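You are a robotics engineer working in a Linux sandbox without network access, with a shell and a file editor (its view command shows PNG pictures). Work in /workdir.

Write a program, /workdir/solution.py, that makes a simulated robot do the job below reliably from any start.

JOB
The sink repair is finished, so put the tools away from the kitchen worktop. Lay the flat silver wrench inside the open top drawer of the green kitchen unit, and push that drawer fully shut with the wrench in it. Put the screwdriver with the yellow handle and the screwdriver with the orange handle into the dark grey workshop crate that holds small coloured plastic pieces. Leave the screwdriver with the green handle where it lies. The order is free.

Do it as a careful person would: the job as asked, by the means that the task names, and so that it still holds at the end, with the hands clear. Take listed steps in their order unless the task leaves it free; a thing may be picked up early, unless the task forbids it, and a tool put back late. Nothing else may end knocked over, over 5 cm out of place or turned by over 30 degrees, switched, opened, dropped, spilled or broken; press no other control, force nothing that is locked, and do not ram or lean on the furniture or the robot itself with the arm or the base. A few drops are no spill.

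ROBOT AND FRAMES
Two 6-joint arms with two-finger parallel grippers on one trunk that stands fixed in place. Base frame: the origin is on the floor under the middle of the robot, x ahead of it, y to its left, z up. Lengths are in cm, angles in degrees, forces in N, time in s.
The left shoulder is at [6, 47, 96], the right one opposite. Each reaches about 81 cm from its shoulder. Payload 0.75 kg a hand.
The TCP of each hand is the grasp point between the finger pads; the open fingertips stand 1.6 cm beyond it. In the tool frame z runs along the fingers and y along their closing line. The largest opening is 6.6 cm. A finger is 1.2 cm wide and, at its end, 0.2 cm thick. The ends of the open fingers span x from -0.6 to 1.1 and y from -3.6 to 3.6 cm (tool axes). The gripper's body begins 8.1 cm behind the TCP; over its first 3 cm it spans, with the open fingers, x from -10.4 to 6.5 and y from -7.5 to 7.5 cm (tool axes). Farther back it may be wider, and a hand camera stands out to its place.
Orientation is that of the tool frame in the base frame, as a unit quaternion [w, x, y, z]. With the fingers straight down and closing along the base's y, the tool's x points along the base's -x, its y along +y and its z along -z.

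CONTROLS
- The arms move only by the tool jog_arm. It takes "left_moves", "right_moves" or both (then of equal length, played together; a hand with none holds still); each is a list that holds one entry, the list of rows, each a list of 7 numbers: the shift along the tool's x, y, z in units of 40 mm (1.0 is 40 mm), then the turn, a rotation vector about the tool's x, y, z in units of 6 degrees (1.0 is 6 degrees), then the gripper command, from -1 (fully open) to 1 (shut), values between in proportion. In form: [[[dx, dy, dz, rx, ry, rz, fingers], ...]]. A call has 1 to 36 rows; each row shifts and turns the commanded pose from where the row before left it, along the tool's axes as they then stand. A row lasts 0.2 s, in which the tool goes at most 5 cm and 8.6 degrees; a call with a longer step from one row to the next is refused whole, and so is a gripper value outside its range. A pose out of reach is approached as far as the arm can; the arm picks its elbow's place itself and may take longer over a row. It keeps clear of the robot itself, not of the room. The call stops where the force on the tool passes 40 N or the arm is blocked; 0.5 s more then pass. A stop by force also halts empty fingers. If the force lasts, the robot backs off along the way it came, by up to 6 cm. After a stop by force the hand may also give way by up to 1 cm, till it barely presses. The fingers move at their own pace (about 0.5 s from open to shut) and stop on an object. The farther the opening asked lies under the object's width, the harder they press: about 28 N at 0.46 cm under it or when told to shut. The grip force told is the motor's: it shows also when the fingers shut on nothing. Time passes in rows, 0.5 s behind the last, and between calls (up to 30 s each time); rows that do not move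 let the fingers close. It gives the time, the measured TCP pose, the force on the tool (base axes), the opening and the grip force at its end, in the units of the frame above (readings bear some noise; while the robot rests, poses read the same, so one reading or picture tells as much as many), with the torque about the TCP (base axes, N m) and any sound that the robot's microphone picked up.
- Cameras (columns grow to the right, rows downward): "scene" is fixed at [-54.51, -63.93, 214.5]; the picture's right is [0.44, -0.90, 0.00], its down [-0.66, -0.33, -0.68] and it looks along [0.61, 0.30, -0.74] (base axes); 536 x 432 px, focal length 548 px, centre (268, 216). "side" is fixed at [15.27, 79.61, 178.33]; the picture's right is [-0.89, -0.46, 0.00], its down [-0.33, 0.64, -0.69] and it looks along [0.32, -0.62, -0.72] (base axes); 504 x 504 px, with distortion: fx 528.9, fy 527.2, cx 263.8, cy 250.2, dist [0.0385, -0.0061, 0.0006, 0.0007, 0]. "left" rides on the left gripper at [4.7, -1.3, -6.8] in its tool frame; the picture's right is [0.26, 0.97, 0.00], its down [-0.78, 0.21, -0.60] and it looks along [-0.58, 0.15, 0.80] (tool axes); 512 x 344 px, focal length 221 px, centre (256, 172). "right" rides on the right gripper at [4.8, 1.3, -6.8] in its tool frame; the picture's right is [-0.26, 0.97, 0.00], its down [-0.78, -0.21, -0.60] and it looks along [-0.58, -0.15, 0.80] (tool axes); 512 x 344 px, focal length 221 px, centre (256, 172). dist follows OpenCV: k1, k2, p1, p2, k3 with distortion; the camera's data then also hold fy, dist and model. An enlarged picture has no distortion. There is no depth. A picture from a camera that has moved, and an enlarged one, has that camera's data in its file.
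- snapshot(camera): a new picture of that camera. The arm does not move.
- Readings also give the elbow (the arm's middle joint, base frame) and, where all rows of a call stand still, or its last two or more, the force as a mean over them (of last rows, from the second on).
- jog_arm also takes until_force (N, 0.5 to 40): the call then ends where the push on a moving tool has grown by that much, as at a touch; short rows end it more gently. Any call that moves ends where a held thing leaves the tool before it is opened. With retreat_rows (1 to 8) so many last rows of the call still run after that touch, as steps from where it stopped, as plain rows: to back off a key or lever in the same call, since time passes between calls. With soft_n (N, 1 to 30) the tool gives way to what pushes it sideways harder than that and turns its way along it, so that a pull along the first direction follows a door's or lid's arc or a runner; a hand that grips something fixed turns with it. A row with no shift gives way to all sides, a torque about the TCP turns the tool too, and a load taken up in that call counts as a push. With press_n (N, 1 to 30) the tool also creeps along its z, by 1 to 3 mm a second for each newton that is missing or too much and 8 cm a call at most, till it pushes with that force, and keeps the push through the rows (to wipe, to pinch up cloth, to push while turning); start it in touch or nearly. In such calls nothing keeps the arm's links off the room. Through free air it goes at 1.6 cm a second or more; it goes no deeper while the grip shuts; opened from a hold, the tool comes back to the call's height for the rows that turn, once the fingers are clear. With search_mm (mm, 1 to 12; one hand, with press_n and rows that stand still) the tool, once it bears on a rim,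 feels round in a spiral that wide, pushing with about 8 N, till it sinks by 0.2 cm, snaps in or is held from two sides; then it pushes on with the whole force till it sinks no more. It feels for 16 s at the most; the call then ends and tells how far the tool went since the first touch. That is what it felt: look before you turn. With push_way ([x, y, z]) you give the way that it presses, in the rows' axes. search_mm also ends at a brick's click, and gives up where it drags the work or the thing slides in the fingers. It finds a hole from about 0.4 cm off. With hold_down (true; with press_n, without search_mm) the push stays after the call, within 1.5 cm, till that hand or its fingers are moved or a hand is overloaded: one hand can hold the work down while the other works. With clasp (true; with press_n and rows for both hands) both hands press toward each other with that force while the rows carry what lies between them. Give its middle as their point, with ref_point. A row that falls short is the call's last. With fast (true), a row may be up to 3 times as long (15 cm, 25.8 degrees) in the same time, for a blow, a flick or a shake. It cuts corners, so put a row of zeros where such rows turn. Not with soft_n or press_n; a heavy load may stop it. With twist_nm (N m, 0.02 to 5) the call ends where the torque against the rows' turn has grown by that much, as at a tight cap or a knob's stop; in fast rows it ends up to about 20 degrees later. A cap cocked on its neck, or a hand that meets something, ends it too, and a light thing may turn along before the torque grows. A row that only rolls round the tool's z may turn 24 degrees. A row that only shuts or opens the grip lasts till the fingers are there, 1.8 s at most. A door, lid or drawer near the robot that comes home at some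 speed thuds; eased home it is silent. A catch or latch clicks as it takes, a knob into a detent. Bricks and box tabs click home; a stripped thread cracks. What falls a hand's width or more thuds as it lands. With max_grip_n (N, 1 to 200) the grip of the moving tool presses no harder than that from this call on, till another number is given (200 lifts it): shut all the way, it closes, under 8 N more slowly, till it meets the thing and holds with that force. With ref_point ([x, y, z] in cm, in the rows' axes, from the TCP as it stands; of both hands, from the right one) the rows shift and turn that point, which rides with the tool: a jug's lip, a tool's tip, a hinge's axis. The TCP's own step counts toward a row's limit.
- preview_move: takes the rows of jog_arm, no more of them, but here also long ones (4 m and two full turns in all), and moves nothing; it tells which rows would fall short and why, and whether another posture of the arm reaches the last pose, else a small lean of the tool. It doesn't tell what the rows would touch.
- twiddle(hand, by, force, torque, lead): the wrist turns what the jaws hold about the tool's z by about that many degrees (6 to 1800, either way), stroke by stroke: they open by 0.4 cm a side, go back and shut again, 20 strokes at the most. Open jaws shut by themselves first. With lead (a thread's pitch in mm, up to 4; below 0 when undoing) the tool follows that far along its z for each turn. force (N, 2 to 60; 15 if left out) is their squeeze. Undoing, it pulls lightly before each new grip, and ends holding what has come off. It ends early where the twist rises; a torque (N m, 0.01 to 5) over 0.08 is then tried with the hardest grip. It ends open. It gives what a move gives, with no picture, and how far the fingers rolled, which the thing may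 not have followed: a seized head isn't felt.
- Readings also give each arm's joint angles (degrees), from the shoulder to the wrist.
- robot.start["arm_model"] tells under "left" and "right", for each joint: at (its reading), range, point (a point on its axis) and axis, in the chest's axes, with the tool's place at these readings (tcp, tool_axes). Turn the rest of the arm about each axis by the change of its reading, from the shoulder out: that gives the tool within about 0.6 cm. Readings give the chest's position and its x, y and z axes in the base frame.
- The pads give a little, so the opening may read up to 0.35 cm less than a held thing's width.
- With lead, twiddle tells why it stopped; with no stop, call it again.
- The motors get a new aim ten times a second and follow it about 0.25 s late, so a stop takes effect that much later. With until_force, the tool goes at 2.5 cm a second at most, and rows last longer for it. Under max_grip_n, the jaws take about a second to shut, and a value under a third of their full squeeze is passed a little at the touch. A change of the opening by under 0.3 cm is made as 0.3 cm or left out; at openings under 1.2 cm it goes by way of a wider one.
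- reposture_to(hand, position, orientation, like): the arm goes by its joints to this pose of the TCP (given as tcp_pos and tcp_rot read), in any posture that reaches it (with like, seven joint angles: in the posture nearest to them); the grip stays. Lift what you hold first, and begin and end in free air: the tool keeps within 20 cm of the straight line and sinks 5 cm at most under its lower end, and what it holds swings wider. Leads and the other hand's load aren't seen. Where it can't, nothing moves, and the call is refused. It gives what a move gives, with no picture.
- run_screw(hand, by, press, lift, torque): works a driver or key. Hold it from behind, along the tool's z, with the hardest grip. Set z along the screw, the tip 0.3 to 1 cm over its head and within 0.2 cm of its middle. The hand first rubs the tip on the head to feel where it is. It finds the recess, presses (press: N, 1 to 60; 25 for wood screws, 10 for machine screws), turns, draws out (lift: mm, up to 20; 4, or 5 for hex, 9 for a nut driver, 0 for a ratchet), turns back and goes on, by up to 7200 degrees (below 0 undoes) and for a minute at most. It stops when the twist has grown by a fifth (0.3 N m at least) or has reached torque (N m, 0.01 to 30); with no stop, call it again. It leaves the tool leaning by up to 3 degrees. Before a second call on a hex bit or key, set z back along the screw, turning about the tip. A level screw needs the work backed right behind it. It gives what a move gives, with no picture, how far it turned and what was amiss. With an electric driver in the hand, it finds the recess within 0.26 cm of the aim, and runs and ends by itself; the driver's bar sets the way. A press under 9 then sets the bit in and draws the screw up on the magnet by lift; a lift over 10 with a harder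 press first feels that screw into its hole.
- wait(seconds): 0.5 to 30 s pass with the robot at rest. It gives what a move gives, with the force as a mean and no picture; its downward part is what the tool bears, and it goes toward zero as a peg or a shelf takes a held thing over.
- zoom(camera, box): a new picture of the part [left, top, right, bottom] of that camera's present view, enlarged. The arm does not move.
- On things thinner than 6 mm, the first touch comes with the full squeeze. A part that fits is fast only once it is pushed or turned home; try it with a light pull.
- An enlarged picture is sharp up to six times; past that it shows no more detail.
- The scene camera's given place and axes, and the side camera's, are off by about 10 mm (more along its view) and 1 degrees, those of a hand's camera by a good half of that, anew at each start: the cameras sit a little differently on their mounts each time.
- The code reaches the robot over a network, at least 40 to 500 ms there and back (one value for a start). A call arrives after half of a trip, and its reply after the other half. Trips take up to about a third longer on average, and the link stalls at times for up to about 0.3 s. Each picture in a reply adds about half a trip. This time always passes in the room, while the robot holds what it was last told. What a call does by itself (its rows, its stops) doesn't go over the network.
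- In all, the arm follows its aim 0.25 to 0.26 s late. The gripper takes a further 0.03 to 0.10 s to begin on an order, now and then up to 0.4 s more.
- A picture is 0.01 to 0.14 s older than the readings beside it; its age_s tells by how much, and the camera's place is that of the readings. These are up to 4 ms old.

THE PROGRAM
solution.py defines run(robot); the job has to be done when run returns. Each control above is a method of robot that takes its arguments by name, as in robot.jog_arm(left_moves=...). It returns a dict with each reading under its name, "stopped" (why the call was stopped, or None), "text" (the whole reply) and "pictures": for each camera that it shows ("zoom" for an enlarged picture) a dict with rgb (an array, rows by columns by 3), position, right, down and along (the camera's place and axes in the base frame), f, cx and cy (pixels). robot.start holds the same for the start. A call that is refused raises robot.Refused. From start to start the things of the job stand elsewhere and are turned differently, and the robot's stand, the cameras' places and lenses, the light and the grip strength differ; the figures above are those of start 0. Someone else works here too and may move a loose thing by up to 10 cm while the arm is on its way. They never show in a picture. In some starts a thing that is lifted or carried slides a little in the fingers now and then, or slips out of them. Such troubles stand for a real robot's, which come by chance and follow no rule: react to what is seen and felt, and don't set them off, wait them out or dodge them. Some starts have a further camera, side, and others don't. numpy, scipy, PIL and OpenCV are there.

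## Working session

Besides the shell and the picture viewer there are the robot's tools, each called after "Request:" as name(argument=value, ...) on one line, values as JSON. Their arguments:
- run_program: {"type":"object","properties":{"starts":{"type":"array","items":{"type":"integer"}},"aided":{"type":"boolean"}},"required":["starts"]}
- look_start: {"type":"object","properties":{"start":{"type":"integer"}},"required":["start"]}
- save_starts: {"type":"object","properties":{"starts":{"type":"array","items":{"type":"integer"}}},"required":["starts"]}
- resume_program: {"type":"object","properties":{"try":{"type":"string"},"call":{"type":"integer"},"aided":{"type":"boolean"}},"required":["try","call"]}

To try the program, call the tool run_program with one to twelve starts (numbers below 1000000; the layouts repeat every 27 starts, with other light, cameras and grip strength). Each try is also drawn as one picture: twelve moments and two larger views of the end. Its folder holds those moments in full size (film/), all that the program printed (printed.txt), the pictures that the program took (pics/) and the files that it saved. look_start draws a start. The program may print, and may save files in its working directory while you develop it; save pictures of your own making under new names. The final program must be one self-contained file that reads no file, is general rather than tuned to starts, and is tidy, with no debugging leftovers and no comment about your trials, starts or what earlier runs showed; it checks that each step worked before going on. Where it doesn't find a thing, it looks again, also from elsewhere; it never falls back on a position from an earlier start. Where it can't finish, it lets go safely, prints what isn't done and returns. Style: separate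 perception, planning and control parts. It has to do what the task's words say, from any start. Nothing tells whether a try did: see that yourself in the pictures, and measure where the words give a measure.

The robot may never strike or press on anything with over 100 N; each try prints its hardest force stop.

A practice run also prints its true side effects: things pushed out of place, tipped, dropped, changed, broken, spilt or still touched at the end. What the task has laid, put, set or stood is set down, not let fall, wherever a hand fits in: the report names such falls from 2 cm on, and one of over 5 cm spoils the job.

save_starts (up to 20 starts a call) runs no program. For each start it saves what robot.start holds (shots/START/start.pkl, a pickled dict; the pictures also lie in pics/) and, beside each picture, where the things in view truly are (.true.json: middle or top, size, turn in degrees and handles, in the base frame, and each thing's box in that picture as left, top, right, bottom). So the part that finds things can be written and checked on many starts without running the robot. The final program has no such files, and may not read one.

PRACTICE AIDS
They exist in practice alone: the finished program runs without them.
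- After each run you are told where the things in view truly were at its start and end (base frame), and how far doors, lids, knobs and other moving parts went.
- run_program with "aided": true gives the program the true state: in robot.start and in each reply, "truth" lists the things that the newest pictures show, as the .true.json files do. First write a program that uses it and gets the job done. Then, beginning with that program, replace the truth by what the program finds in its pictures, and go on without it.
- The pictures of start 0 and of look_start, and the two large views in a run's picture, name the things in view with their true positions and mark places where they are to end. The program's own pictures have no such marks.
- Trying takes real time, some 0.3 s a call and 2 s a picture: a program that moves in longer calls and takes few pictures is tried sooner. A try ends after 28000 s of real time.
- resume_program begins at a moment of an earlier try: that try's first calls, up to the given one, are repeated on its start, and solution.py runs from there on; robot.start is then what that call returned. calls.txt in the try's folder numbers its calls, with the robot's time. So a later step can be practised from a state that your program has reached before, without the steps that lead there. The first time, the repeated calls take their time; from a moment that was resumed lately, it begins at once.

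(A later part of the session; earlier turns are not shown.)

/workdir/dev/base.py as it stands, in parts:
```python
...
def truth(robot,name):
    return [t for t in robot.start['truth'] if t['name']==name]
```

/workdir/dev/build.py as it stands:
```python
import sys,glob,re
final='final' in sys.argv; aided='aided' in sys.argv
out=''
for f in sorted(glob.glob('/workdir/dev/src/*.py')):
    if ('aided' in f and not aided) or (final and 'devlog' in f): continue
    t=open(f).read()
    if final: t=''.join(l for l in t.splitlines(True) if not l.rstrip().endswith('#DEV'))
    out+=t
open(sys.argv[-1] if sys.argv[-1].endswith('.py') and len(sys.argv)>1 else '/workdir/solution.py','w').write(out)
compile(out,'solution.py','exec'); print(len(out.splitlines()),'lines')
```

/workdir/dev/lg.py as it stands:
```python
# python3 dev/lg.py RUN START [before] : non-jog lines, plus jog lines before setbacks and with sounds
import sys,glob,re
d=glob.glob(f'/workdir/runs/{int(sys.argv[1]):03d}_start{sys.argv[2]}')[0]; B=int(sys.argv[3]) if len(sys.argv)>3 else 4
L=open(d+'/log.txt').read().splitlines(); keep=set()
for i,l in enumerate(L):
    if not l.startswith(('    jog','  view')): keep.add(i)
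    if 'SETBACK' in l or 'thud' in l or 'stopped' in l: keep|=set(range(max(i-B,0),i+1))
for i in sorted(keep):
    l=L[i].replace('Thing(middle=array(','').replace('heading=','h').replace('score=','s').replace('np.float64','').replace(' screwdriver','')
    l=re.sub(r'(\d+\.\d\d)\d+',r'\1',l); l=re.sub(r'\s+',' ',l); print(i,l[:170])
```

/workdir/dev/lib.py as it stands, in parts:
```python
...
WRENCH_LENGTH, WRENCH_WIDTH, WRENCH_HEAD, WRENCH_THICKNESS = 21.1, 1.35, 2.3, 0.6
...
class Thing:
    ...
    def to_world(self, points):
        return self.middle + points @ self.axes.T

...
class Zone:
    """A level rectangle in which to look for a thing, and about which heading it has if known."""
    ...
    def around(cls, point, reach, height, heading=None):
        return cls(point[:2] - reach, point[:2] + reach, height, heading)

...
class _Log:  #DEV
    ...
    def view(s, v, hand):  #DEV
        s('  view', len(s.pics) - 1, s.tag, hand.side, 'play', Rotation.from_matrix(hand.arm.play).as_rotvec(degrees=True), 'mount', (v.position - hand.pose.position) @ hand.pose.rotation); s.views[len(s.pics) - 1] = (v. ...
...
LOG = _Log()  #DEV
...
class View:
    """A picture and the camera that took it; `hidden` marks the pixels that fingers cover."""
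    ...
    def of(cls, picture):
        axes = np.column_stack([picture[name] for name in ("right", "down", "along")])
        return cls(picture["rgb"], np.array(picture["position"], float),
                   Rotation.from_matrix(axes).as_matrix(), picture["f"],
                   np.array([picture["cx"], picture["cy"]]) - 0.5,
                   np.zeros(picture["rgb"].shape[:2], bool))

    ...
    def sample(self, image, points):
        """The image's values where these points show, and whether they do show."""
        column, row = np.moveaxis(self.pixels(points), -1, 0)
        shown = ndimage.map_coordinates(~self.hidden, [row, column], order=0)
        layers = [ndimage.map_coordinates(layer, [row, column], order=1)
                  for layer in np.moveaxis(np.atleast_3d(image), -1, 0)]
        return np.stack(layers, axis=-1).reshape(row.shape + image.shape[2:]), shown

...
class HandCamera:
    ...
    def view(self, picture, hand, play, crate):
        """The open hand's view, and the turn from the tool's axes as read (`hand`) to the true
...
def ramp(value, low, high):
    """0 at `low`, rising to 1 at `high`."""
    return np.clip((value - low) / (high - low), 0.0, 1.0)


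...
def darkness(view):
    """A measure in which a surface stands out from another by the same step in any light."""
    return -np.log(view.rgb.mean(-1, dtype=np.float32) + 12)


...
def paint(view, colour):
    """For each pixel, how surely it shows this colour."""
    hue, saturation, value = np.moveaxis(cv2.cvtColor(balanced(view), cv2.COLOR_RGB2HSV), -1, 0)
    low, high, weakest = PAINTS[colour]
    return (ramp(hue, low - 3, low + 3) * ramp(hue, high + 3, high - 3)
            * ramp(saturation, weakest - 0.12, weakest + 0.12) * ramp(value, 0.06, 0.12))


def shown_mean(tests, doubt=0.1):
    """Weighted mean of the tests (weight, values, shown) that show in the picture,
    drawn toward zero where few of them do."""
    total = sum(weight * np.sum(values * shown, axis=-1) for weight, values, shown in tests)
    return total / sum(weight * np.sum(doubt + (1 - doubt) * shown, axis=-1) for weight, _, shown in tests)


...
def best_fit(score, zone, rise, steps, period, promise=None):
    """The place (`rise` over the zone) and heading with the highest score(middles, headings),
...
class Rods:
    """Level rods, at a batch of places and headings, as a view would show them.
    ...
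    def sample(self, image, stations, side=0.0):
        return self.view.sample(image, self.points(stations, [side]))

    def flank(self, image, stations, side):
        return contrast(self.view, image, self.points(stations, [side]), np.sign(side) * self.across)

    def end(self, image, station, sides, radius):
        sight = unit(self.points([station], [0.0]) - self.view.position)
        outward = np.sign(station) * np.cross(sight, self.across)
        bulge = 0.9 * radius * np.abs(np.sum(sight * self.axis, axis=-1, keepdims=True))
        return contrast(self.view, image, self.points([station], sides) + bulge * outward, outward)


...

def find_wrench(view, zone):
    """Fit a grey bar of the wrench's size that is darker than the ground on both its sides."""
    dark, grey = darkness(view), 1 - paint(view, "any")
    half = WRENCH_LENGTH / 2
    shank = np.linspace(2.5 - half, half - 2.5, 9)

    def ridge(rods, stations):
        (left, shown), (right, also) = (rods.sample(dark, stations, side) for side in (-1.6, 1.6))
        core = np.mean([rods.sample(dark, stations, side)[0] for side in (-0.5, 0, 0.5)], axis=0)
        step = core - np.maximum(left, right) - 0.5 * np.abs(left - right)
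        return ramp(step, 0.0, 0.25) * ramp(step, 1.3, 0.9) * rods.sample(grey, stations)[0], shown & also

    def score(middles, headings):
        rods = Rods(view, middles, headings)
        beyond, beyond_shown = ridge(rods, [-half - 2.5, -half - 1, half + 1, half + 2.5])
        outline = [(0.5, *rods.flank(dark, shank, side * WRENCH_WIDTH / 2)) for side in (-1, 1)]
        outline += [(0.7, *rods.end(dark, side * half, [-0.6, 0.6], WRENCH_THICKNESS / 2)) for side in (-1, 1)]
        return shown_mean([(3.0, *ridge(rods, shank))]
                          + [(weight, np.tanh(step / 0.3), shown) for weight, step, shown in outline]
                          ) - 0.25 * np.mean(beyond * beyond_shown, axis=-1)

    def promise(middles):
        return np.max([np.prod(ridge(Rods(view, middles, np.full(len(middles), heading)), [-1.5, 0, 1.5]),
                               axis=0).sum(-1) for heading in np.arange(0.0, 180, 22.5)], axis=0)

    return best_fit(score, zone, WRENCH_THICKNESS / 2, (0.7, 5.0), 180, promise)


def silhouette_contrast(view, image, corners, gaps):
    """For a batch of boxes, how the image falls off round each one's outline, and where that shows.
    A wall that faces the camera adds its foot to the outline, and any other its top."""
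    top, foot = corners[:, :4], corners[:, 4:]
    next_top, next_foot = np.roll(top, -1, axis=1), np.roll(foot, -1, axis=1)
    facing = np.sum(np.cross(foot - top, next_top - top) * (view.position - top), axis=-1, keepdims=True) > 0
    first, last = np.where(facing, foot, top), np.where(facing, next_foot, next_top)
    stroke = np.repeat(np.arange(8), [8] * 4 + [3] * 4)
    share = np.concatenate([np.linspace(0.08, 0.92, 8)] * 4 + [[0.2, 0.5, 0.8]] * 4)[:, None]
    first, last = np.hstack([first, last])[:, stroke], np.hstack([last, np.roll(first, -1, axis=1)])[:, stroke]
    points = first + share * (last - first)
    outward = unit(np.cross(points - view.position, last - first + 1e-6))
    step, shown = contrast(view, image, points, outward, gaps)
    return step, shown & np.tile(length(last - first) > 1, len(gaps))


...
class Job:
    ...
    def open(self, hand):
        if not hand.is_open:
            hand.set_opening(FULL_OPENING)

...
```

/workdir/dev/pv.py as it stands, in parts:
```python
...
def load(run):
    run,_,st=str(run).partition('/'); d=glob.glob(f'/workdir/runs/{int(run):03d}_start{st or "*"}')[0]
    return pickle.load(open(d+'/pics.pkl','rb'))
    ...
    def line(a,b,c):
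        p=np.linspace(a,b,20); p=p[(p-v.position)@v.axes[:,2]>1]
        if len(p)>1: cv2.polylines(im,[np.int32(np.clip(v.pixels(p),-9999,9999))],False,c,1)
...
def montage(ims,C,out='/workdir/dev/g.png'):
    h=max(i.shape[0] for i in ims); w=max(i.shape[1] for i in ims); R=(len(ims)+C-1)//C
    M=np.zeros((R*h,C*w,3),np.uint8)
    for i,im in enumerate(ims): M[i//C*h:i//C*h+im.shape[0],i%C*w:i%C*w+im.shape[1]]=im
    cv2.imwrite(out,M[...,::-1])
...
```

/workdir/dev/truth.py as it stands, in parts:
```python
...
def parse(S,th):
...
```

```bash
cd /workdir; python3 dev/lg.py 9 27 3
```

```text
0 ===== find the worktop
1 survey 54.90 0.53 [71.46, 42.36, 91. ]), h(85.09), s(0.99))
8 ===== lay the wrench in the drawer
11 search open drawer [ 36.9 -60. 87.6] Drawer(front=(27.59), middle=(-73.88)) 0.92
12 drawer Drawer(front=(27.59), middle=(-73.88))
15 search wrench [ 65.56 -31.51 91.3 ] [ 86.25, -81.33, 91.3 ]), h(10.23), s(0.78)) 0.32
16  jog 22.30 r 14 [67.75, -72.68, 101.56] F [-21.9, 9.4, -4.5] w 6.60 
17  view 7 locate wrench right play [-0.91 1.89 3. ] mount [ 4.04 0.97 -6.57]
18 SETBACK the wrench is out of reach
19 ===== lay the wrench in the drawer
22 search wrench [ 65.64 -31.54 91.3 ] [ 64.07, -30.92, 91.3 ]), h(7.37), s(0.80)) 0.42
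23 grasp wrench [ 64.07, -30.92, 91.3 ]), h(7.37), s(0.80)) pitch 15.00 skew 0.00 cost 0.37 [ 63.69 -30.97 92.7 ]
26 hover saw [ 65.83, -30.63, 91.3 ]), h(8.35), s(0.66)) [1.79 0.06 0. ] 0.67
27 drawer placement 5.36 -90 [ 43. -65.89 0. ] 4.40
35 touch [ 0.37 0.07 -0.16]
38 grip 1.32
41 carry [ 59.9 -30.78 96.13] [ 59.9 -51.62 96.13] [ 59.9 -51.62 96.7 ] [ 43. -65.51 96.7 ]
51 laid [ 0.03 -0.07 -0.21]
59 check [ 42.96, -66.01, 76.89]), h(-89.91), s1.0) [ 42.34, -69.22, 77.1 ]), h(89.72), s(0.71)) 0.72
60 ===== shut the drawer
75 pushed 7 0.41 1
83 ===== put the orange into the crate
87 search orange [66.1 32.9 91. ] [57.05, 15.84, 92.08]), h(1.14), s(0.90)) 0.91
90 scene error [-3.52 -0.42 0. ] [[74.93, 42.89, 91. ]), h(85.04), s(0.98)), [74.92, 42.89, 91. ]), h(85.00), s(0.99))]
93 hand crate [72.38, 42.87, 91. ]), h(84.73), s(0.85))
94 grasp orange [56.88, 15.33, 92.08]), h(1.72), s(0.79)) pitch 42.00 skew 0.00 cost 0.25 [56.92 15.33 92.59]
99 hover saw [56.25, 15.25, 92.08]), h(1.54), s(0.86)) [-0.63 -0.06 0. ] 0.87
100 crate placement 11.52 [ 75.18 33.73 110.27] [75.18 33.73 93.53] 1.96 2.10
109 touch [ 0.19 -0.05 0.03]
112 grip 2.16
116 carry [ 61.68 20.08 110.27] [ 75.18 33.73 110.27]
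119 watch [74.92, 42.89, 91. ]), h(85.00), s(0.99)) [75. , 42.91, 91. ]), h(85.19), s(0.79)) [74.93, 42.84, 91. ]), h(85.03), s(0.80))
125 laid [ 0.58 -0.17 2.19]
127  jog 155.10 l 2 [75.78, 33.54, 96.24] F [7.5, -0.7, 2.2] w 3.12 
128  jog 156.50 l 4 [75.05, 33.6, 97.06] F [-22.6, 3.1, -8.2] w 3.12 
129  jog 157.70 l 3 [75.39, 33.67, 98.97] F [31.4, -3.4, 5.2] w 3.12 
130  jog 158.70 l 6 [75.27, 33.58, 99.53] F [-35.7, 4.4, -7.5] w 3.12 ['stopped in row 2 (left hand): the force on the tool passed its limit at 40 N (the readings are from af
131  jog 159.80 l 6 [75.41, 33.51, 99.83] F [-36.4, 5.3, -7.3] w 3.12 ['stopped in row 3 (left hand): the force on the tool passed its limit at 40 N (the readings are from af
132  jog 161.00 l 6 [75.55, 33.45, 100.77] F [-27.3, 3.1, -4.6] w 3.12 ['stopped in row 4 (left hand): the force on the tool passed its limit at 40 N (the readings are from a
133 SETBACK the hand met something on its way
134 ===== put the orange into the crate
142 search orange [66.2 32.9 91. ] None 0.56
145 search orange [66.2 14.1 91. ] [79.72, 35.88, 92.08]), h(-30.48), s(0.71)) 0.72
149 ===== put the yellow into the crate
153 search yellow [59.41 -5.41 92.08] [56.8 , -6.02, 92.08]), h(0.80), s(0.78)) 0.78
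157 search yellow [56.8 -6.02 92.08] [56.41, -4.76, 92.08]), h(0.36), s(0.74)) 0.75
158 grasp yellow [56.41, -4.76, 92.08]), h(0.36), s(0.74)) pitch 42.00 skew 0.00 cost 0.24 [56.45 -4.76 92.59]
161 hover saw [57.57, -4.57, 92.08]), h(1.37), s(0.88)) [1.16 0.19 0. ] 0.89
162 relay [59.5 -0.26 93.02] -10.00 roll 30.00
170 touch [ 0.08 -0.05 0.1 ]
173 grip 2.13
177 carry [59.76 -2.18 95.52] [59.5 -0.26 95.52]
186 laid [0.08 0.21 0.1 ]
195 search yellow [59.5 0. 92.58] [60.35, -0.32, 92.08]), h(-10.89), s(0.83)) 0.83
196 scene error [-0.21 -0.07 0. ] [[71.68, 42.55, 91. ]), h(85.04), s(0.97)), [71.63, 42.53, 91. ]), h(84.98), s(0.99))]
199 hand crate [72.7 , 42.68, 91. ]), h(85.44), s(0.82))
200 grasp yellow [60.35, -0.32, 92.08]), h(-10.89), s(0.83)) pitch 42.00 skew -4.00 cost 3.08 [57.84 0.27 92.72]
204 hover saw [60.8 , -0.24, 92.08]), h(-10.18), s(0.81)) [0.43 0.16 0. ] 0.82
205 crate placement 13.08 [ 70.89 51.95 108.81] [73.88 52.17 93.87] 1.94 2.53
213 touch [ 0.1 -0.11 0.28]
216 grip 2.18
219 carry [ 64.69 26.1 112.81] [ 70.89 51.95 108.81]
221 watch [71.63, 42.53, 91. ]), h(84.98), s(0.99)) [71.62, 42.57, 91. ]), h(84.97), s(0.80)) [71.66, 42.55, 91. ]), h(85.16), s(0.81))
227 laid [0.65 0.39 2.16]
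229  jog 272.80 l 2 [74.58, 52.54, 96.45] F [8.5, 0.5, 1.1] w 3.15 
230  jog 274.20 l 4 [74.23, 52.53, 98.27] F [-29.1, 0.7, -5.5] w 3.12 
231  jog 275.20 l 2 [74.57, 52.45, 99.42] F [-36.5, 0.9, -8.2] w 3.12 
232  jog 276.30 l 6 [74.09, 52.32, 99.01] F [-35.7, 0.0, -8.2] w 3.12 ['stopped in row 3 (left hand): the force on the tool passed its limit at 40 N (the readings are from af
233  jog 277.40 l 6 [73.41, 52.32, 99.63] F [-35.0, -1.0, -9.3] w 3.12 ['stopped in row 4 (left hand): the force on the tool passed its limit at 40 N (the readings are from a
234  jog 278.60 l 5 [73.04, 52.31, 100.63] F [5.4, 0.4, 4.9] w 3.12 ['stopped in row 4 (left hand): the force on the tool passed its limit at 40 N (the readings are from afte
235 SETBACK the hand met something on its way
236 ===== put the yellow into the crate
243 search yellow [66.6 32.9 91. ] None 0.56
246 search yellow [66.6 14.1 91. ] [87.17, 39.31, 92.08]), h(-170.84), s(0.63)) 0.64
249 scene error [-0.21 -0.07 0. ] [[71.62, 42.57, 91. ]), h(85.00), s(0.87)), [71.67, 42.41, 91. ]), h(84.89), s(0.97))]
251  jog 299.60 l 2 [50.83, 43.82, 116.71] F [-3.0, 1.2, -10.6] w 6.60 
252  view 45 crate left play [1.07 1.57 0.36] mount [ 4.28 -1.56 -7.52]
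253 hand crate [72.19, 43.19, 91. ]), h(85.06), s(0.86))
254 SETBACK the yellow is out of reach
255 ===== put the yellow into the crate
259 search yellow [65.9 32.9 91. ] None 0.54
262 search yellow [65.9 14.1 91. ] None 0.56
265 search yellow [65.9 -4.7 91. ] None 0.56
270 search yellow [65.9 51.7 91. ] None 0.59
273 search yellow [65.9 32.9 91. ] [76.25, 56.02, 92.08]), h(-157.85), s(0.62)) 0.63
276 ===== take the left hand clear
278 ===== take the right hand clear
```

View /workdir/runs/009_start27/film.png

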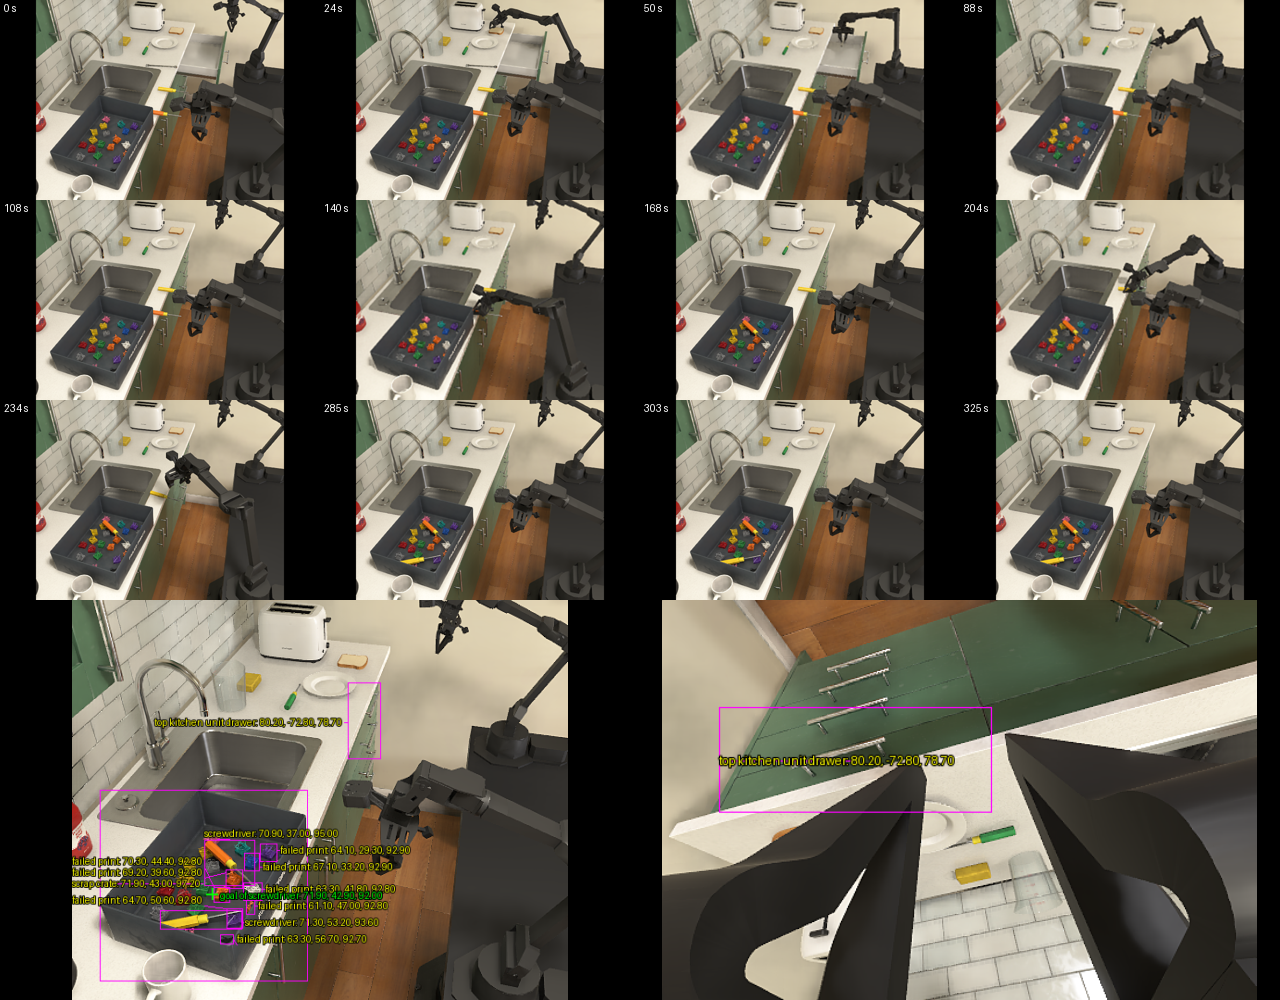

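```bash
cd /workdir; grep -n "view" runs/009_start27/log.txt | cut -c1-120 | head -30; rm -f dev/g.png; python3 - <<'E'
import pickle
P,V=pickle.load(open('/workdir/runs/009_start27/pics.pkl','rb'))
print([(i,p[0][:8],list(p[1])[0]) for i,p in enumerate(P)])
E
python3 dev/pv.py 9/27:6,7,9,14,15,16
```

```text
4:  view 2 survey left play [ 1.17  0.9  -0.39] mount [ 4.31 -1.53 -7.63]
7:  view 3 survey right play [-1.55  1.28  2.87] mount [ 4.03  0.98 -6.62]
11:  view 4 drawer right play [-1.58  1.69  1.69] mount [ 4.02  1.   -6.63]
15:  view 6 locate wrench right play [-1.36  1.82  2.45] mount [ 4.02  0.96 -6.58]
18:  view 7 locate wrench right play [-0.91  1.89  3.  ] mount [ 4.04  0.97 -6.57]
22:  view 9 locate wrench right play [-1.45  1.78  2.54] mount [ 4.02  0.96 -6.58]
26:  view 10 hover wrench right play [-1.41  2.79  2.4 ] mount [ 4.02  0.97 -6.58]
59:  view 11 check wrench right play [0.91 2.46 2.63] mount [ 4.05  0.95 -6.57]
83:  view 12 shut right play [-1.86  1.2   1.53] mount [ 4.02  0.97 -6.58]
87:  view 15 locate orange screwdriver left play [ 0.99  1.48 -0.16] mount [ 4.36 -1.48 -7.76]
90:  view 16 locate orange screwdriver left play [1.2  1.58 0.15] mount [ 4.34 -1.49 -7.79]
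93:  view 18 crate left play [0.97 1.28 0.29] mount [ 4.23 -1.52 -7.61]
99:  view 19 hover orange screwdriver left play [-1.43  7.24 -0.18] mount [ 4.26 -1.48 -7.84]
142:  view 24 locate orange screwdriver left play [ 0.89  1.25 -0.1 ] mount [ 4.29 -1.54 -7.52]
145:  view 25 locate orange screwdriver left play [ 0.96  1.   -0.  ] mount [ 4.29 -1.54 -7.52]
149:  view 26 locate orange screwdriver left play [1.78 1.9  1.64] mount [ 4.28 -1.55 -7.52]
153:  view 29 locate yellow screwdriver left play [ 0.98  1.6  -0.38] mount [ 4.3  -1.55 -7.51]
157:  view 30 locate yellow screwdriver right play [-1.52  2.    2.66] mount [ 4.03  0.95 -6.58]
161:  view 31 hover yellow screwdriver right play [0.49 1.98 3.03] mount [ 4.04  0.99 -6.56]
195:  view 33 locate yellow screwdriver left play [ 1.25  1.73 -0.35] mount [ 4.3  -1.55 -7.51]
199:  view 35 crate left play [1.09 0.36 0.3 ] mount [ 4.28 -1.55 -7.52]
204:  view 36 hover yellow screwdriver left play [-0.7   2.18 -0.56] mount [ 4.3  -1.54 -7.51]
243:  view 41 locate yellow screwdriver left play [ 0.97  1.33 -0.12] mount [ 4.29 -1.54 -7.51]
246:  view 42 locate yellow screwdriver left play [ 0.58  0.77 -0.02] mount [ 4.3  -1.55 -7.51]
249:  view 43 locate yellow screwdriver left play [ 0.85  2.24 -0.22] mount [ 4.29 -1.55 -7.51]
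253:  view 45 crate left play [1.07 1.57 0.36] mount [ 4.28 -1.56 -7.52]
259:  view 48 locate yellow screwdriver left play [1.17 1.55 0.42] mount [ 4.3  -1.55 -7.5 ]
262:  view 49 locate yellow screwdriver left play [ 1.    1.15 -0.02] mount [ 4.3  -1.53 -7.51]
265:  view 50 locate yellow screwdriver left play [ 0.87  1.47 -0.46] mount [ 4.31 -1.54 -7.52]
270:  view 51 locate yellow screwdriver left play [0.94 1.74 0.07] mount [ 4.29 -1.56 -7.52]
[(0, '', 'scene'), (1, 'survey', 'scene'), (2, 'survey', 'left'), (3, 'survey', 'right'), (4, 'drawer', 'right'), (5, 'locate w', 'scene'), (6, 'locate w', 'right'), (7, 'locate w', 'right'), (8, 'locate w', 'scene'), (9, 'locate w', 'right'), (10, 'hover wr', 'right'), (11, 'check wr', 'right'), (12, 'shut', 'right'), (13, 'shut', 'scene'), (14, 'locate o', 'scene'), (15, 'locate o', 'left'), (16, 'locate o', 'left'), (17, 'locate o', 'scene'), (18, 'crate', 'left'), (19, 'hover or', 'left'), (20, 'watch', 'scene'), (21, 'watch', 'scene'), (22, 'watch', 'scene'), (23, 'locate o', 'scene'), (24, 'locate o', 'left'), (25, 'locate o', 'left'), (26, 'locate o', 'left'), (27, 'locate o', 'scene'), (28, 'locate y', 'scene'), (29, 'locate y', 'left'), (30, 'locate y', 'right'), (31, 'hover ye', 'right'), (32, 'hover ye', 'scene'), (33, 'locate y', 'left'), (34, 'locate y', 'scene'), (35, 'crate', 'left'), (36, 'hover ye', 'left'), (37, 'watch', 'scene'), (38, 'watch', 'scene'), (39, 'watch', 'scene'), (40, 'locate y', 'scene'), (41, 'locate y', 'left'), (42, 'locate y', 'left'), (43, 'locate y', 'left'), (44, 'locate y', 'scene'), (45, 'crate', 'left'), (46, 'crate', 'scene'), (47, 'locate y', 'scene'), (48, 'locate y', 'left'), (49, 'locate y', 'left'), (50, 'locate y', 'left'), (51, 'locate y', 'left'), (52, 'locate y', 'left'), (53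, 'locate y', 'left'), (54, 'end', 'scene')]
```

View /workdir/dev/g.png

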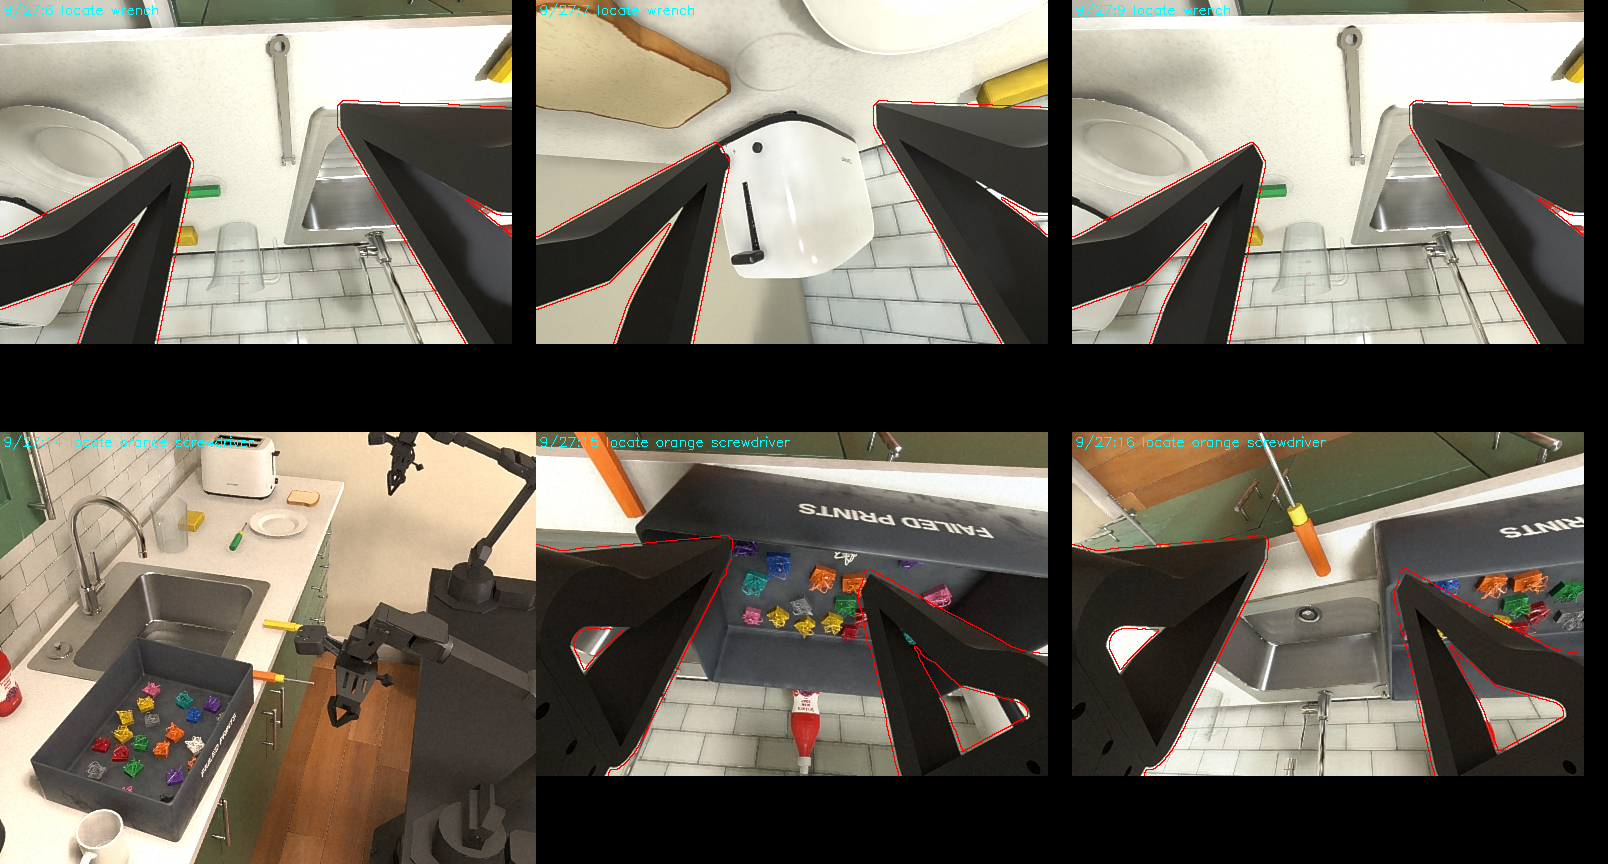

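```bash
cd /workdir; python3 dev/lg.py 9 31 3; rm -f dev/g.png; python3 dev/pv.py 9/27:19,36,11,18,24,25
```

```text
0 ===== find the worktop
1 survey 51.10 0.80 [74.33, 31.2 , 91. ]), h(7.11), s(1.00))
8 ===== lay the wrench in the drawer
11 search open drawer [ 33.1 -59.99 87.6 ] Drawer(front=(22.77), middle=(-87.03)) 0.67
14 drawer Drawer(front=(22.95), middle=(-88.14))
17 search wrench [ 62.4 -55.11 91.3 ] [ 60.97, -55.67, 91.3 ]), h(70.14), s(0.80)) 0.33
18 grasp wrench [ 60.97, -55.67, 91.3 ]), h(70.14), s(0.80)) pitch 12.00 skew 0.00 cost 1.36 [ 60.87 -55.95 92.69]
21 hover saw [ 61.68, -54.23, 91.3 ]), h(70.28), s(0.91)) [ 1.59 -0.18 0. ] 0.92
22 drawer placement 5.03 90 [ 38.73 -80.15 0. ] 4.77
30 touch [-0.02 -0.03 -0.42]
33 grip 1.30
36 carry [ 38.73 -80.6 96.71]
46 laid [-0.02 -0.01 -0.29]
54 check [ 38.87, -80.15, 76.81]), h(90.01), s1.0) None 0.38
57 search wrench [ 38.87 -80.15 76.81] [ 39.08, -78.05, 77.1 ]), h(89.75), s(0.84)) 0.85
58 ===== shut the drawer
74 pushed 7 -0.00 1
81 ===== put the orange into the crate
85 search orange [52.43 -0.11 92.08] [52.09, -0.02, 92.08]), h(1.51), s(0.75)) 0.76
86 scene error [ 0.39 -0.15 0. ] [[73.95, 31.29, 91. ]), h(7.21), s(0.99)), [73.94, 31.36, 91. ]), h(7.16), s(1.01))]
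89 hand crate [73.57, 31.48, 91. ]), h(7.47), s(0.77))
90 grasp orange [52.09, -0.02, 92.08]), h(1.51), s(0.75)) pitch 42.00 skew 0.00 cost 0.20 [51.57 -0.01 92.66]
95 hover saw [51.54, 0.33, 92.08]), h(3.36), s(0.89)) [-0.54 0.37 0. ] 0.89
96 crate placement 9.93 [ 69.78 29. 109.13] [69.78 29. 93.67] 2.54 4.22
104 touch [ 0.03 -0.24 0.01]
107 grip 2.13
110 carry [ 57.32 16.65 113.13] [ 69.78 29. 109.13]
118 laid [0.43 0.23 1.21]
126 check [70.52, 29.12, 94.12]), h(-15.69), s1.0) None 0.00
129 search orange [70.52 29.12 94.12] [71.05, 28.76, 92.08]), h(-16.84), s(0.62)) 0.63
130 ===== put the yellow into the crate
134 search yellow [ 51.54 -21.24 92.08] [ 51.73, -21.64, 92.08]), h(2.51), s(0.81)) 0.82
138 search yellow [ 51.73 -21.64 92.08] [ 51.51, -20.64, 92.08]), h(0.83), s(0.72)) 0.72
139 grasp yellow [ 51.51, -20.64, 92.08]), h(0.83), s(0.72)) pitch 42.00 skew 0.00 cost 0.21 [ 51.55 -20.64 92.59]
142 hover saw [ 53.96, -20.57, 92.08]), h(1.02), s(0.93)) [2.45 0.03 0. ] 0.93
143 relay [54.81 -2.17 92.93] -10.00 roll 20.00
154 touch [-0.06 0. -0.27]
157 grip 2.11
161 carry [ 54.96 -18.59 95.43] [54.81 -2.17 95.43]
169 laid [-0.11 -0.03 -0.44]
178 search yellow [54.8 -1.99 92.45] [55.14, -2.07, 92.08]), h(-9.79), s(0.84)) 0.85
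179 scene error [ 0.92 -0.15 0. ] [[73.36, 31.39, 91. ]), h(7.15), s(0.99)), [73.35, 31.4 , 91. ]), h(7.12), s(1.00))]
183 hand crate [73.73, 31.23, 91. ]), h(7.09), s(0.85))
184 grasp yellow [55.14, -2.07, 92.08]), h(-9.79), s(0.84)) pitch 42.00 skew -4.00 cost 0.69 [54.15 -1.83 92.66]
188 hover saw [56.04, -1.92, 92.08]), h(-9.79), s(0.78)) [0.87 0.3 0. ] 0.78
189 crate placement 15.27 [ 68.69 37.5 109.05] [71.66 37.05 93.73] 2.00 2.75
197 touch [ 0.18 -0.34 0.3 ]
200 grip 2.13
203 carry [ 54.92 10.54 109.05] [ 68.69 37.5 109.05]
215 laid [0.43 0.32 0.53]
224 check [73.09, 37.87, 93.82]), h(4.12), s1.0) None 0.00
227 search yellow [73.09 37.87 93.82] [75.42, 39.8 , 92.08]), h(11.21), s(0.67)) 0.67
228 ===== take the left hand clear
230 ===== take the right hand clear
```

View /workdir/dev/g.png

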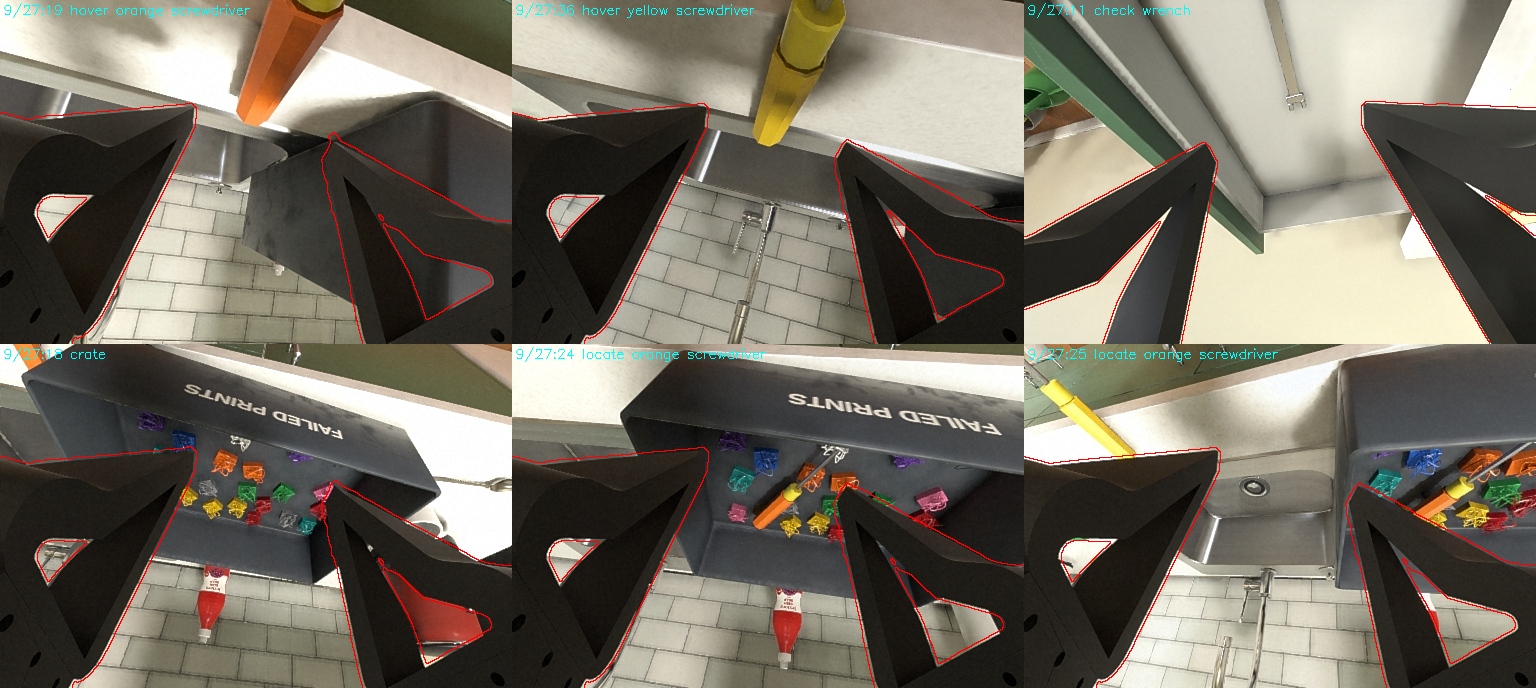

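```bash
cd /workdir; cat > dev/rect.py <<'E'
import sys,numpy as np,cv2
sys.path.insert(0,'/workdir/dev'); import lib as S, pv
def rect(v,th,L=14,W=4,k=25):
    a,b=np.meshgrid(np.arange(-L,L,1/k),np.arange(-W,W,1/k))
    im,sh=v.sample(v.rgb.astype(np.float32),th.to_world(np.stack([a,b,0*a],-1))); im=np.uint8(im*np.where(sh,1,.5)[...,None]).copy()
    for x in range(-L+1,L): cv2.line(im,(int((x+L)*k),0),(int((x+L)*k),14 if x%5==0 else 6),(255,0,0),1)
    return im
if __name__=='__main__':
    ims=[]
    for run,i,c in(('9/27',6,(66,-30.6)),('9/27',9,(66,-30.6)),('9/31',7,(61.7,-53.7)),('9/27',5,(66,-30.6))):
        P,V=pv.load(run); v=pv.view(P,V,i)
        t=S.find_wrench(v,S.Zone.around(np.array(c),5,91.)); print(P[i][0],t); ims.append(rect(v,t))
    pv.montage(ims,2)
E
rm -f dev/g.png; python3 dev/rect.py
```

```text
locate wrench Thing(middle=array([ 66.10077889, -30.54128415,  91.3       ]), heading=np.float64(9.119502558167028), score=np.float64(0.7878319359579578))
locate wrench Thing(middle=array([ 64.05971595, -31.00624425,  91.3       ]), heading=np.float64(7.713777860444154), score=np.float64(0.8135643655964222))
locate wrench Thing(middle=array([ 61.00586517, -55.63548881,  91.3       ]), heading=np.float64(70.18983227391999), score=np.float64(0.802360414057354))
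locate wrench Thing(middle=array([ 65.53130182, -33.70563016,  91.3       ]), heading=np.float64(7.180862779555838), score=np.float64(0.8734978988707773))
```

View /workdir/dev/g.png

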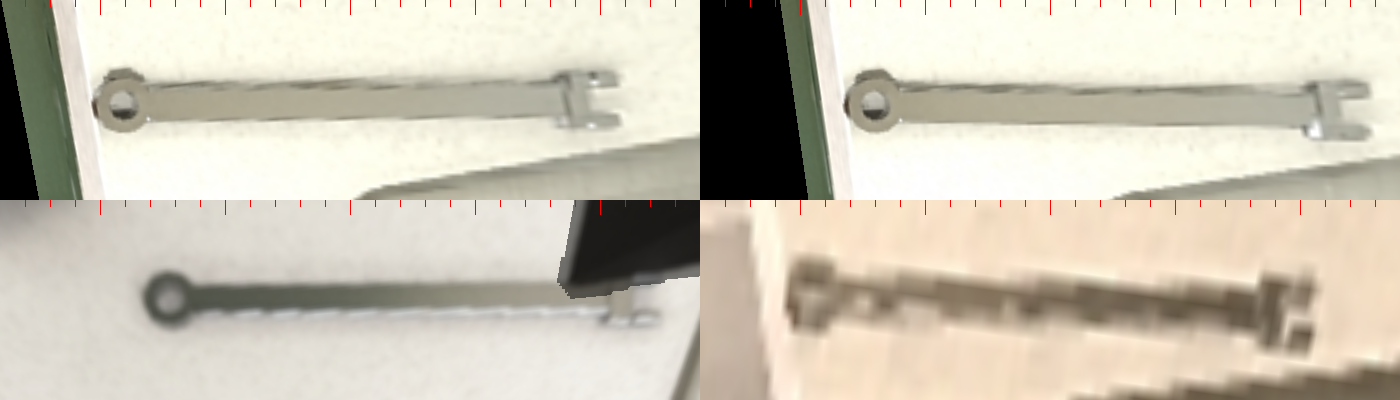

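```bash
cd /workdir; python3 - <<'E'
p='dev/src/12_finders.py'; t=open(p).read()
old=t[t.index('def find_wrench'):t.index('def silhouette_contrast')]
new='''def find_wrench(view, zone):
    """Fit a grey bar with a head at each end that is darker than the ground on both its sides."""
    dark, grey = darkness(view), 1 - paint(view, "any")
    half = WRENCH_LENGTH / 2
    shank = np.linspace(2.5 - half, half - 2.5, 9)
    heads = np.array([-1, 1]) * (half - WRENCH_HEAD / 2)

    def ridge(rods, stations, sides=(-0.5, 0, 0.5)):
        (left, shown), (right, also) = (rods.sample(dark, stations, sign * (sides[-1] + 1.1)) for sign in (-1, 1))
        core = np.mean([rods.sample(dark, stations, side)[0] for side in sides], axis=0)
        step = core - np.maximum(left, right) - 0.5 * np.abs(left - right)
        return ramp(step, 0.0, 0.2) * ramp(step, 1.3, 0.9) * rods.sample(grey, stations)[0], shown & also

    def score(middles, headings):
        rods = Rods(view, middles, headings)
        beyond, beyond_shown = ridge(rods, [-half - 2.5, -half - 1, half + 1, half + 2.5])
        outline = []
        for side in (-1, 1):
            outline += [(0.5, *rods.flank(dark, shank, side * WRENCH_WIDTH / 2)),
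                        (0.7, *rods.flank(dark, heads, side * WRENCH_HEAD / 2)),
                        (0.7, *rods.end(dark, side * half, [-0.7, 0.7], WRENCH_THICKNESS / 2))]
        return shown_mean([(3.0, *ridge(rods, shank)), (4.0, *ridge(rods, heads, (-0.85, 0.85)))]
                          + [(weight, np.tanh(step / 0.3), shown) for weight, step, shown in outline]
                          ) - 0.25 * np.mean(beyond * beyond_shown, axis=-1)

    def promise(middles):
        return np.max([np.prod(ridge(Rods(view, middles, np.full(len(middles), heading)), [-1.5, 0, 1.5]),
                               axis=0).sum(-1) for heading in np.arange(0.0, 180, 22.5)], axis=0)

    return best_fit(score, zone, WRENCH_THICKNESS / 2, (0.7, 5.0), 180, promise)


'''
t=t.replace(old,new); open(p,'w').write(t)
E
python3 dev/build.py dev/lib.py; python3 dev/rect.py; cat dev/t_hand.py | head -50; cat dev/t_scene.py | head -40
```

```text
1633 lines
locate wrench Thing(middle=array([ 65.98589986, -30.5844386 ,  91.3       ]), heading=np.float64(8.981140934819834), score=np.float64(0.8101245844475579))
locate wrench Thing(middle=array([ 66.49186012, -30.58980139,  91.3       ]), heading=np.float64(8.256591100968961), score=np.float64(0.8047151180256937))
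locate wrench Thing(middle=array([ 62.08857273, -53.49431353,  91.3       ]), heading=np.float64(68.04345679872), score=np.float64(0.7916210511299306))
locate wrench Thing(middle=array([ 65.52646852, -33.89909683,  91.3       ]), heading=np.float64(4.359999999999999), score=np.float64(0.793895721435547))
import sys,pickle,time,numpy as np,cv2
sys.path.insert(0,'/workdir/dev'); import truth, lib as S, pv, t_show as T
np.set_printoptions(precision=1,suppress=True)
R=pickle.load(open('dev/replay.pkl','rb')); what=sys.argv[1]; ims=[]
for run,(o,V) in R.items():
    out=run; e=o['edge']; seen=set()
    for i,(tag,s,v,tr,play) in V.items():
        im=v.rgb.copy()
        if what=='crate' and tag in('crate','end'):
            c=S.find_crate(v,S.Zone.around(o['crate'].middle,14,91.)); out+=' | %d '%i+('None' if c is None else '%4.1f %4.1f %2.0f s%.2f'%(*(c.middle-o['crate'].middle)[:2],S.wrap(c.heading-o['crate'].heading,180),c.score))
            if c and tag not in seen:
                T.crate(im,v,c); m=S.Clutter((v,c)).map; im[-m.shape[0]:,:m.shape[1]]=np.uint8(255*m)[...,None]; ims.append(im); seen.add(tag)
        if what=='drawer' and tag in('drawer','shut','check wrench'):
            d=S.find_drawer(v,S.Zone(np.array([e-42,-110]),np.array([e-8,-20]),S.DRAWER_TOP)); out+=' | %d%s '%(i,tag[0])+('None' if d is None else '%4.1f %4.1f s%.2f'%(d.front-o['drawer'].front,d.middle-o['drawer'].middle,d.score))
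            if d and tag not in seen:
                T.poly(im,v,np.array([[d.front+x,d.middle+y,87.6] for x,y in((0,-30),(0,30),(1.9,30),(1.9,-30))]),(255,0,255)); ims.append(im); seen.add(tag)
        if what=='edge' and tag.split()[0] in('locate','crate','drawer','hover') and (tag,s) not in seen:
            seen.add((tag,s)); x,sc=S.find_edge(v,e,4); out+=' |%s%s %.1f %.2f'%(tag[0],s[0],x-e,sc)
        if what=='wrench' and 'wrench' in tag:
            w=[t for t in pv.things(tr) if 'wrench' in t['name']]
            if not w: continue
            w=S.Thing(np.array(w[0]['centre']),w[0]['yaw']+90.); h=91. if w.middle[2]>85 else S.DRAWER_FLOOR
            z=S.Zone.around(w.middle,3,h,w.heading) if 'hover' in tag else S.Zone(np.array([e,-85]),np.array([e+33,20]),h) if h>85 else S.Zone(np.array([e-28,-100]),np.array([e+5,-45]),h)
            f=S.find_wrench(v,z)
            if (tag in seen): continue
            seen.add(tag); out+=' | %d%s '%(i,tag[0])+('None' if f is None else '%4.1f %4.1f %2.0f s%.2f'%(*w.to_own(f.middle)[:2],S.wrap(f.heading-w.heading,180),f.score))
            if f: T.wrench(im,v,f)
            ims.append(im)
    print(out)
if ims: pv.montage(ims[int(sys.argv[2]) if len(sys.argv)>2 else 0:][:9],3)
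import sys,pickle,time,numpy as np,cv2
sys.path.insert(0,'/workdir/dev'); import truth, lib as S, pv
np.set_printoptions(precision=1,suppress=True)
D=pickle.load(open('dev/scene.pkl','rb')); T={k:0 for k in 'ecw'}
for n in range(0,40):
    st=pickle.load(open(f'shots/{n}/start.pkl','rb')); v=S.replace(S.View.of(st['pictures']['scene']),axes=D[n][0]); o=truth.parse(S,D[n][1]); out='%2d'%n
    t0=time.time(); e,s=S.find_edge(v,55,14); T['e']+=time.time()-t0; out+=' e%4.1f s%.2f'%(e-o['edge'],s)
    f=lambda t,k:'None' if t is None else '%4.1f %4.1f %3.0f s%.2f'%(*(t.middle-o[k].middle)[:2],S.wrap(t.heading-o[k].heading,180),t.score)
    t0=time.time(); c=S.find_crate(v,S.Zone(np.array([e,-10]),np.array([e+40,90]),91.)); T['c']+=time.time()-t0; out+=' c '+f(c,'crate')
    t0=time.time(); w=S.find_wrench(v,S.Zone(np.array([e+.5,-115]),np.array([e+33,20]),91.)); T['w']+=time.time()-t0; out+=' w '+f(w,'wrench')
    print(out,end='\n' if n%2 else '  | ')
print({k:v/40 for k,v in T.items()})
```

```bash
cd /workdir; cat > dev/t_w.py <<'E'
import sys,pickle,time,numpy as np,cv2
sys.path.insert(0,'/workdir/dev'); import truth, lib as S, pv
D=pickle.load(open('dev/scene.pkl','rb')); out=''
for n in range(0,40):
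    st=pickle.load(open(f'shots/{n}/start.pkl','rb')); v=S.replace(S.View.of(st['pictures']['scene']),axes=D[n][0]); o=truth.parse(S,D[n][1]); e=o['edge']
    w=S.find_wrench(v,S.Zone(np.array([e-1,-119]),np.array([e+33,25]),91.)); out+='%d:'%n+('None %.2f'%S.LOG.best if w is None else '%.1f,%.1f s%.2f'%(*(w.middle-o['wrench'].middle)[:2],w.score))+'  '
print(out)
E
(python3 dev/t_w.py > /tmp/a.txt & python3 dev/t_hand.py wrench > /tmp/b.txt; wait); cat /tmp/a.txt /tmp/b.txt
```

```text
0:None 0.48  1:-0.7,0.5 s0.87  2:25.1,-37.6 s0.81  3:-0.3,-0.1 s0.91  4:-2.3,-0.9 s0.85  5:1.5,-0.4 s0.82  6:0.4,1.0 s0.88  7:0.3,-0.2 s0.97  8:0.4,-0.8 s0.72  9:-0.8,-0.5 s0.95  10:0.0,-0.3 s0.92  11:-0.7,0.1 s0.91  12:-0.5,-1.1 s0.93  13:-1.5,-1.7 s0.84  14:-0.3,-1.1 s0.91  15:1.0,0.1 s0.80  16:0.3,0.9 s0.77  17:-0.3,-0.3 s0.91  18:0.4,-0.8 s0.89  19:0.9,-0.8 s0.95  20:0.2,-0.4 s0.92  21:-0.2,-2.8 s0.88  22:-0.3,1.4 s0.92  23:1.1,-0.9 s0.97  24:0.1,0.5 s0.88  25:-0.0,0.5 s0.92  26:15.4,-51.4 s0.81  27:-0.6,-1.0 s0.78  28:-2.0,0.1 s0.85  29:-1.6,-0.3 s0.83  30:-0.3,1.1 s0.91  31:0.6,-1.8 s0.97  32:0.9,2.0 s0.90  33:0.2,-1.3 s0.91  34:-1.2,0.1 s0.90  35:1.5,0.5 s0.86  36:-0.3,-0.1 s0.90  37:0.4,-0.3 s0.98  38:-1.0,-0.3 s0.89  39:0.9,2.5 s0.87  
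7/0 | 6l  0.2 -0.0 -0 s0.83 | 7h  0.6  0.0  0 s0.71 | 8c -0.9 -0.4 -2 s0.80
8/1 | 6l  0.2 -0.1  0 s0.84 | 7h  0.9 -0.0  1 s0.89
8/2 | 6l  0.1  0.1 -1 s0.83 | 7h -0.4  0.3 -0 s0.80
8/4 | 6l -0.7  0.4  1 s0.81 | 7h -0.1  0.2  1 s0.88 | 9c -0.3 -0.5 -1 s0.81
8/7 | 6l -0.5 -0.1  1 s0.84 | 7h -1.8 -0.1  1 s0.55 | 9c -0.1 -0.2 -0 s0.83
8/21 | 6l -0.4  0.2 -1 s0.84 | 7h -1.6 -0.5 -2 s0.78
8/23 | 6l -0.4  0.3 -0 s0.85 | 7h -0.1 -0.0  0 s0.63 | 9c -0.1 -0.7 -0 s0.84
```

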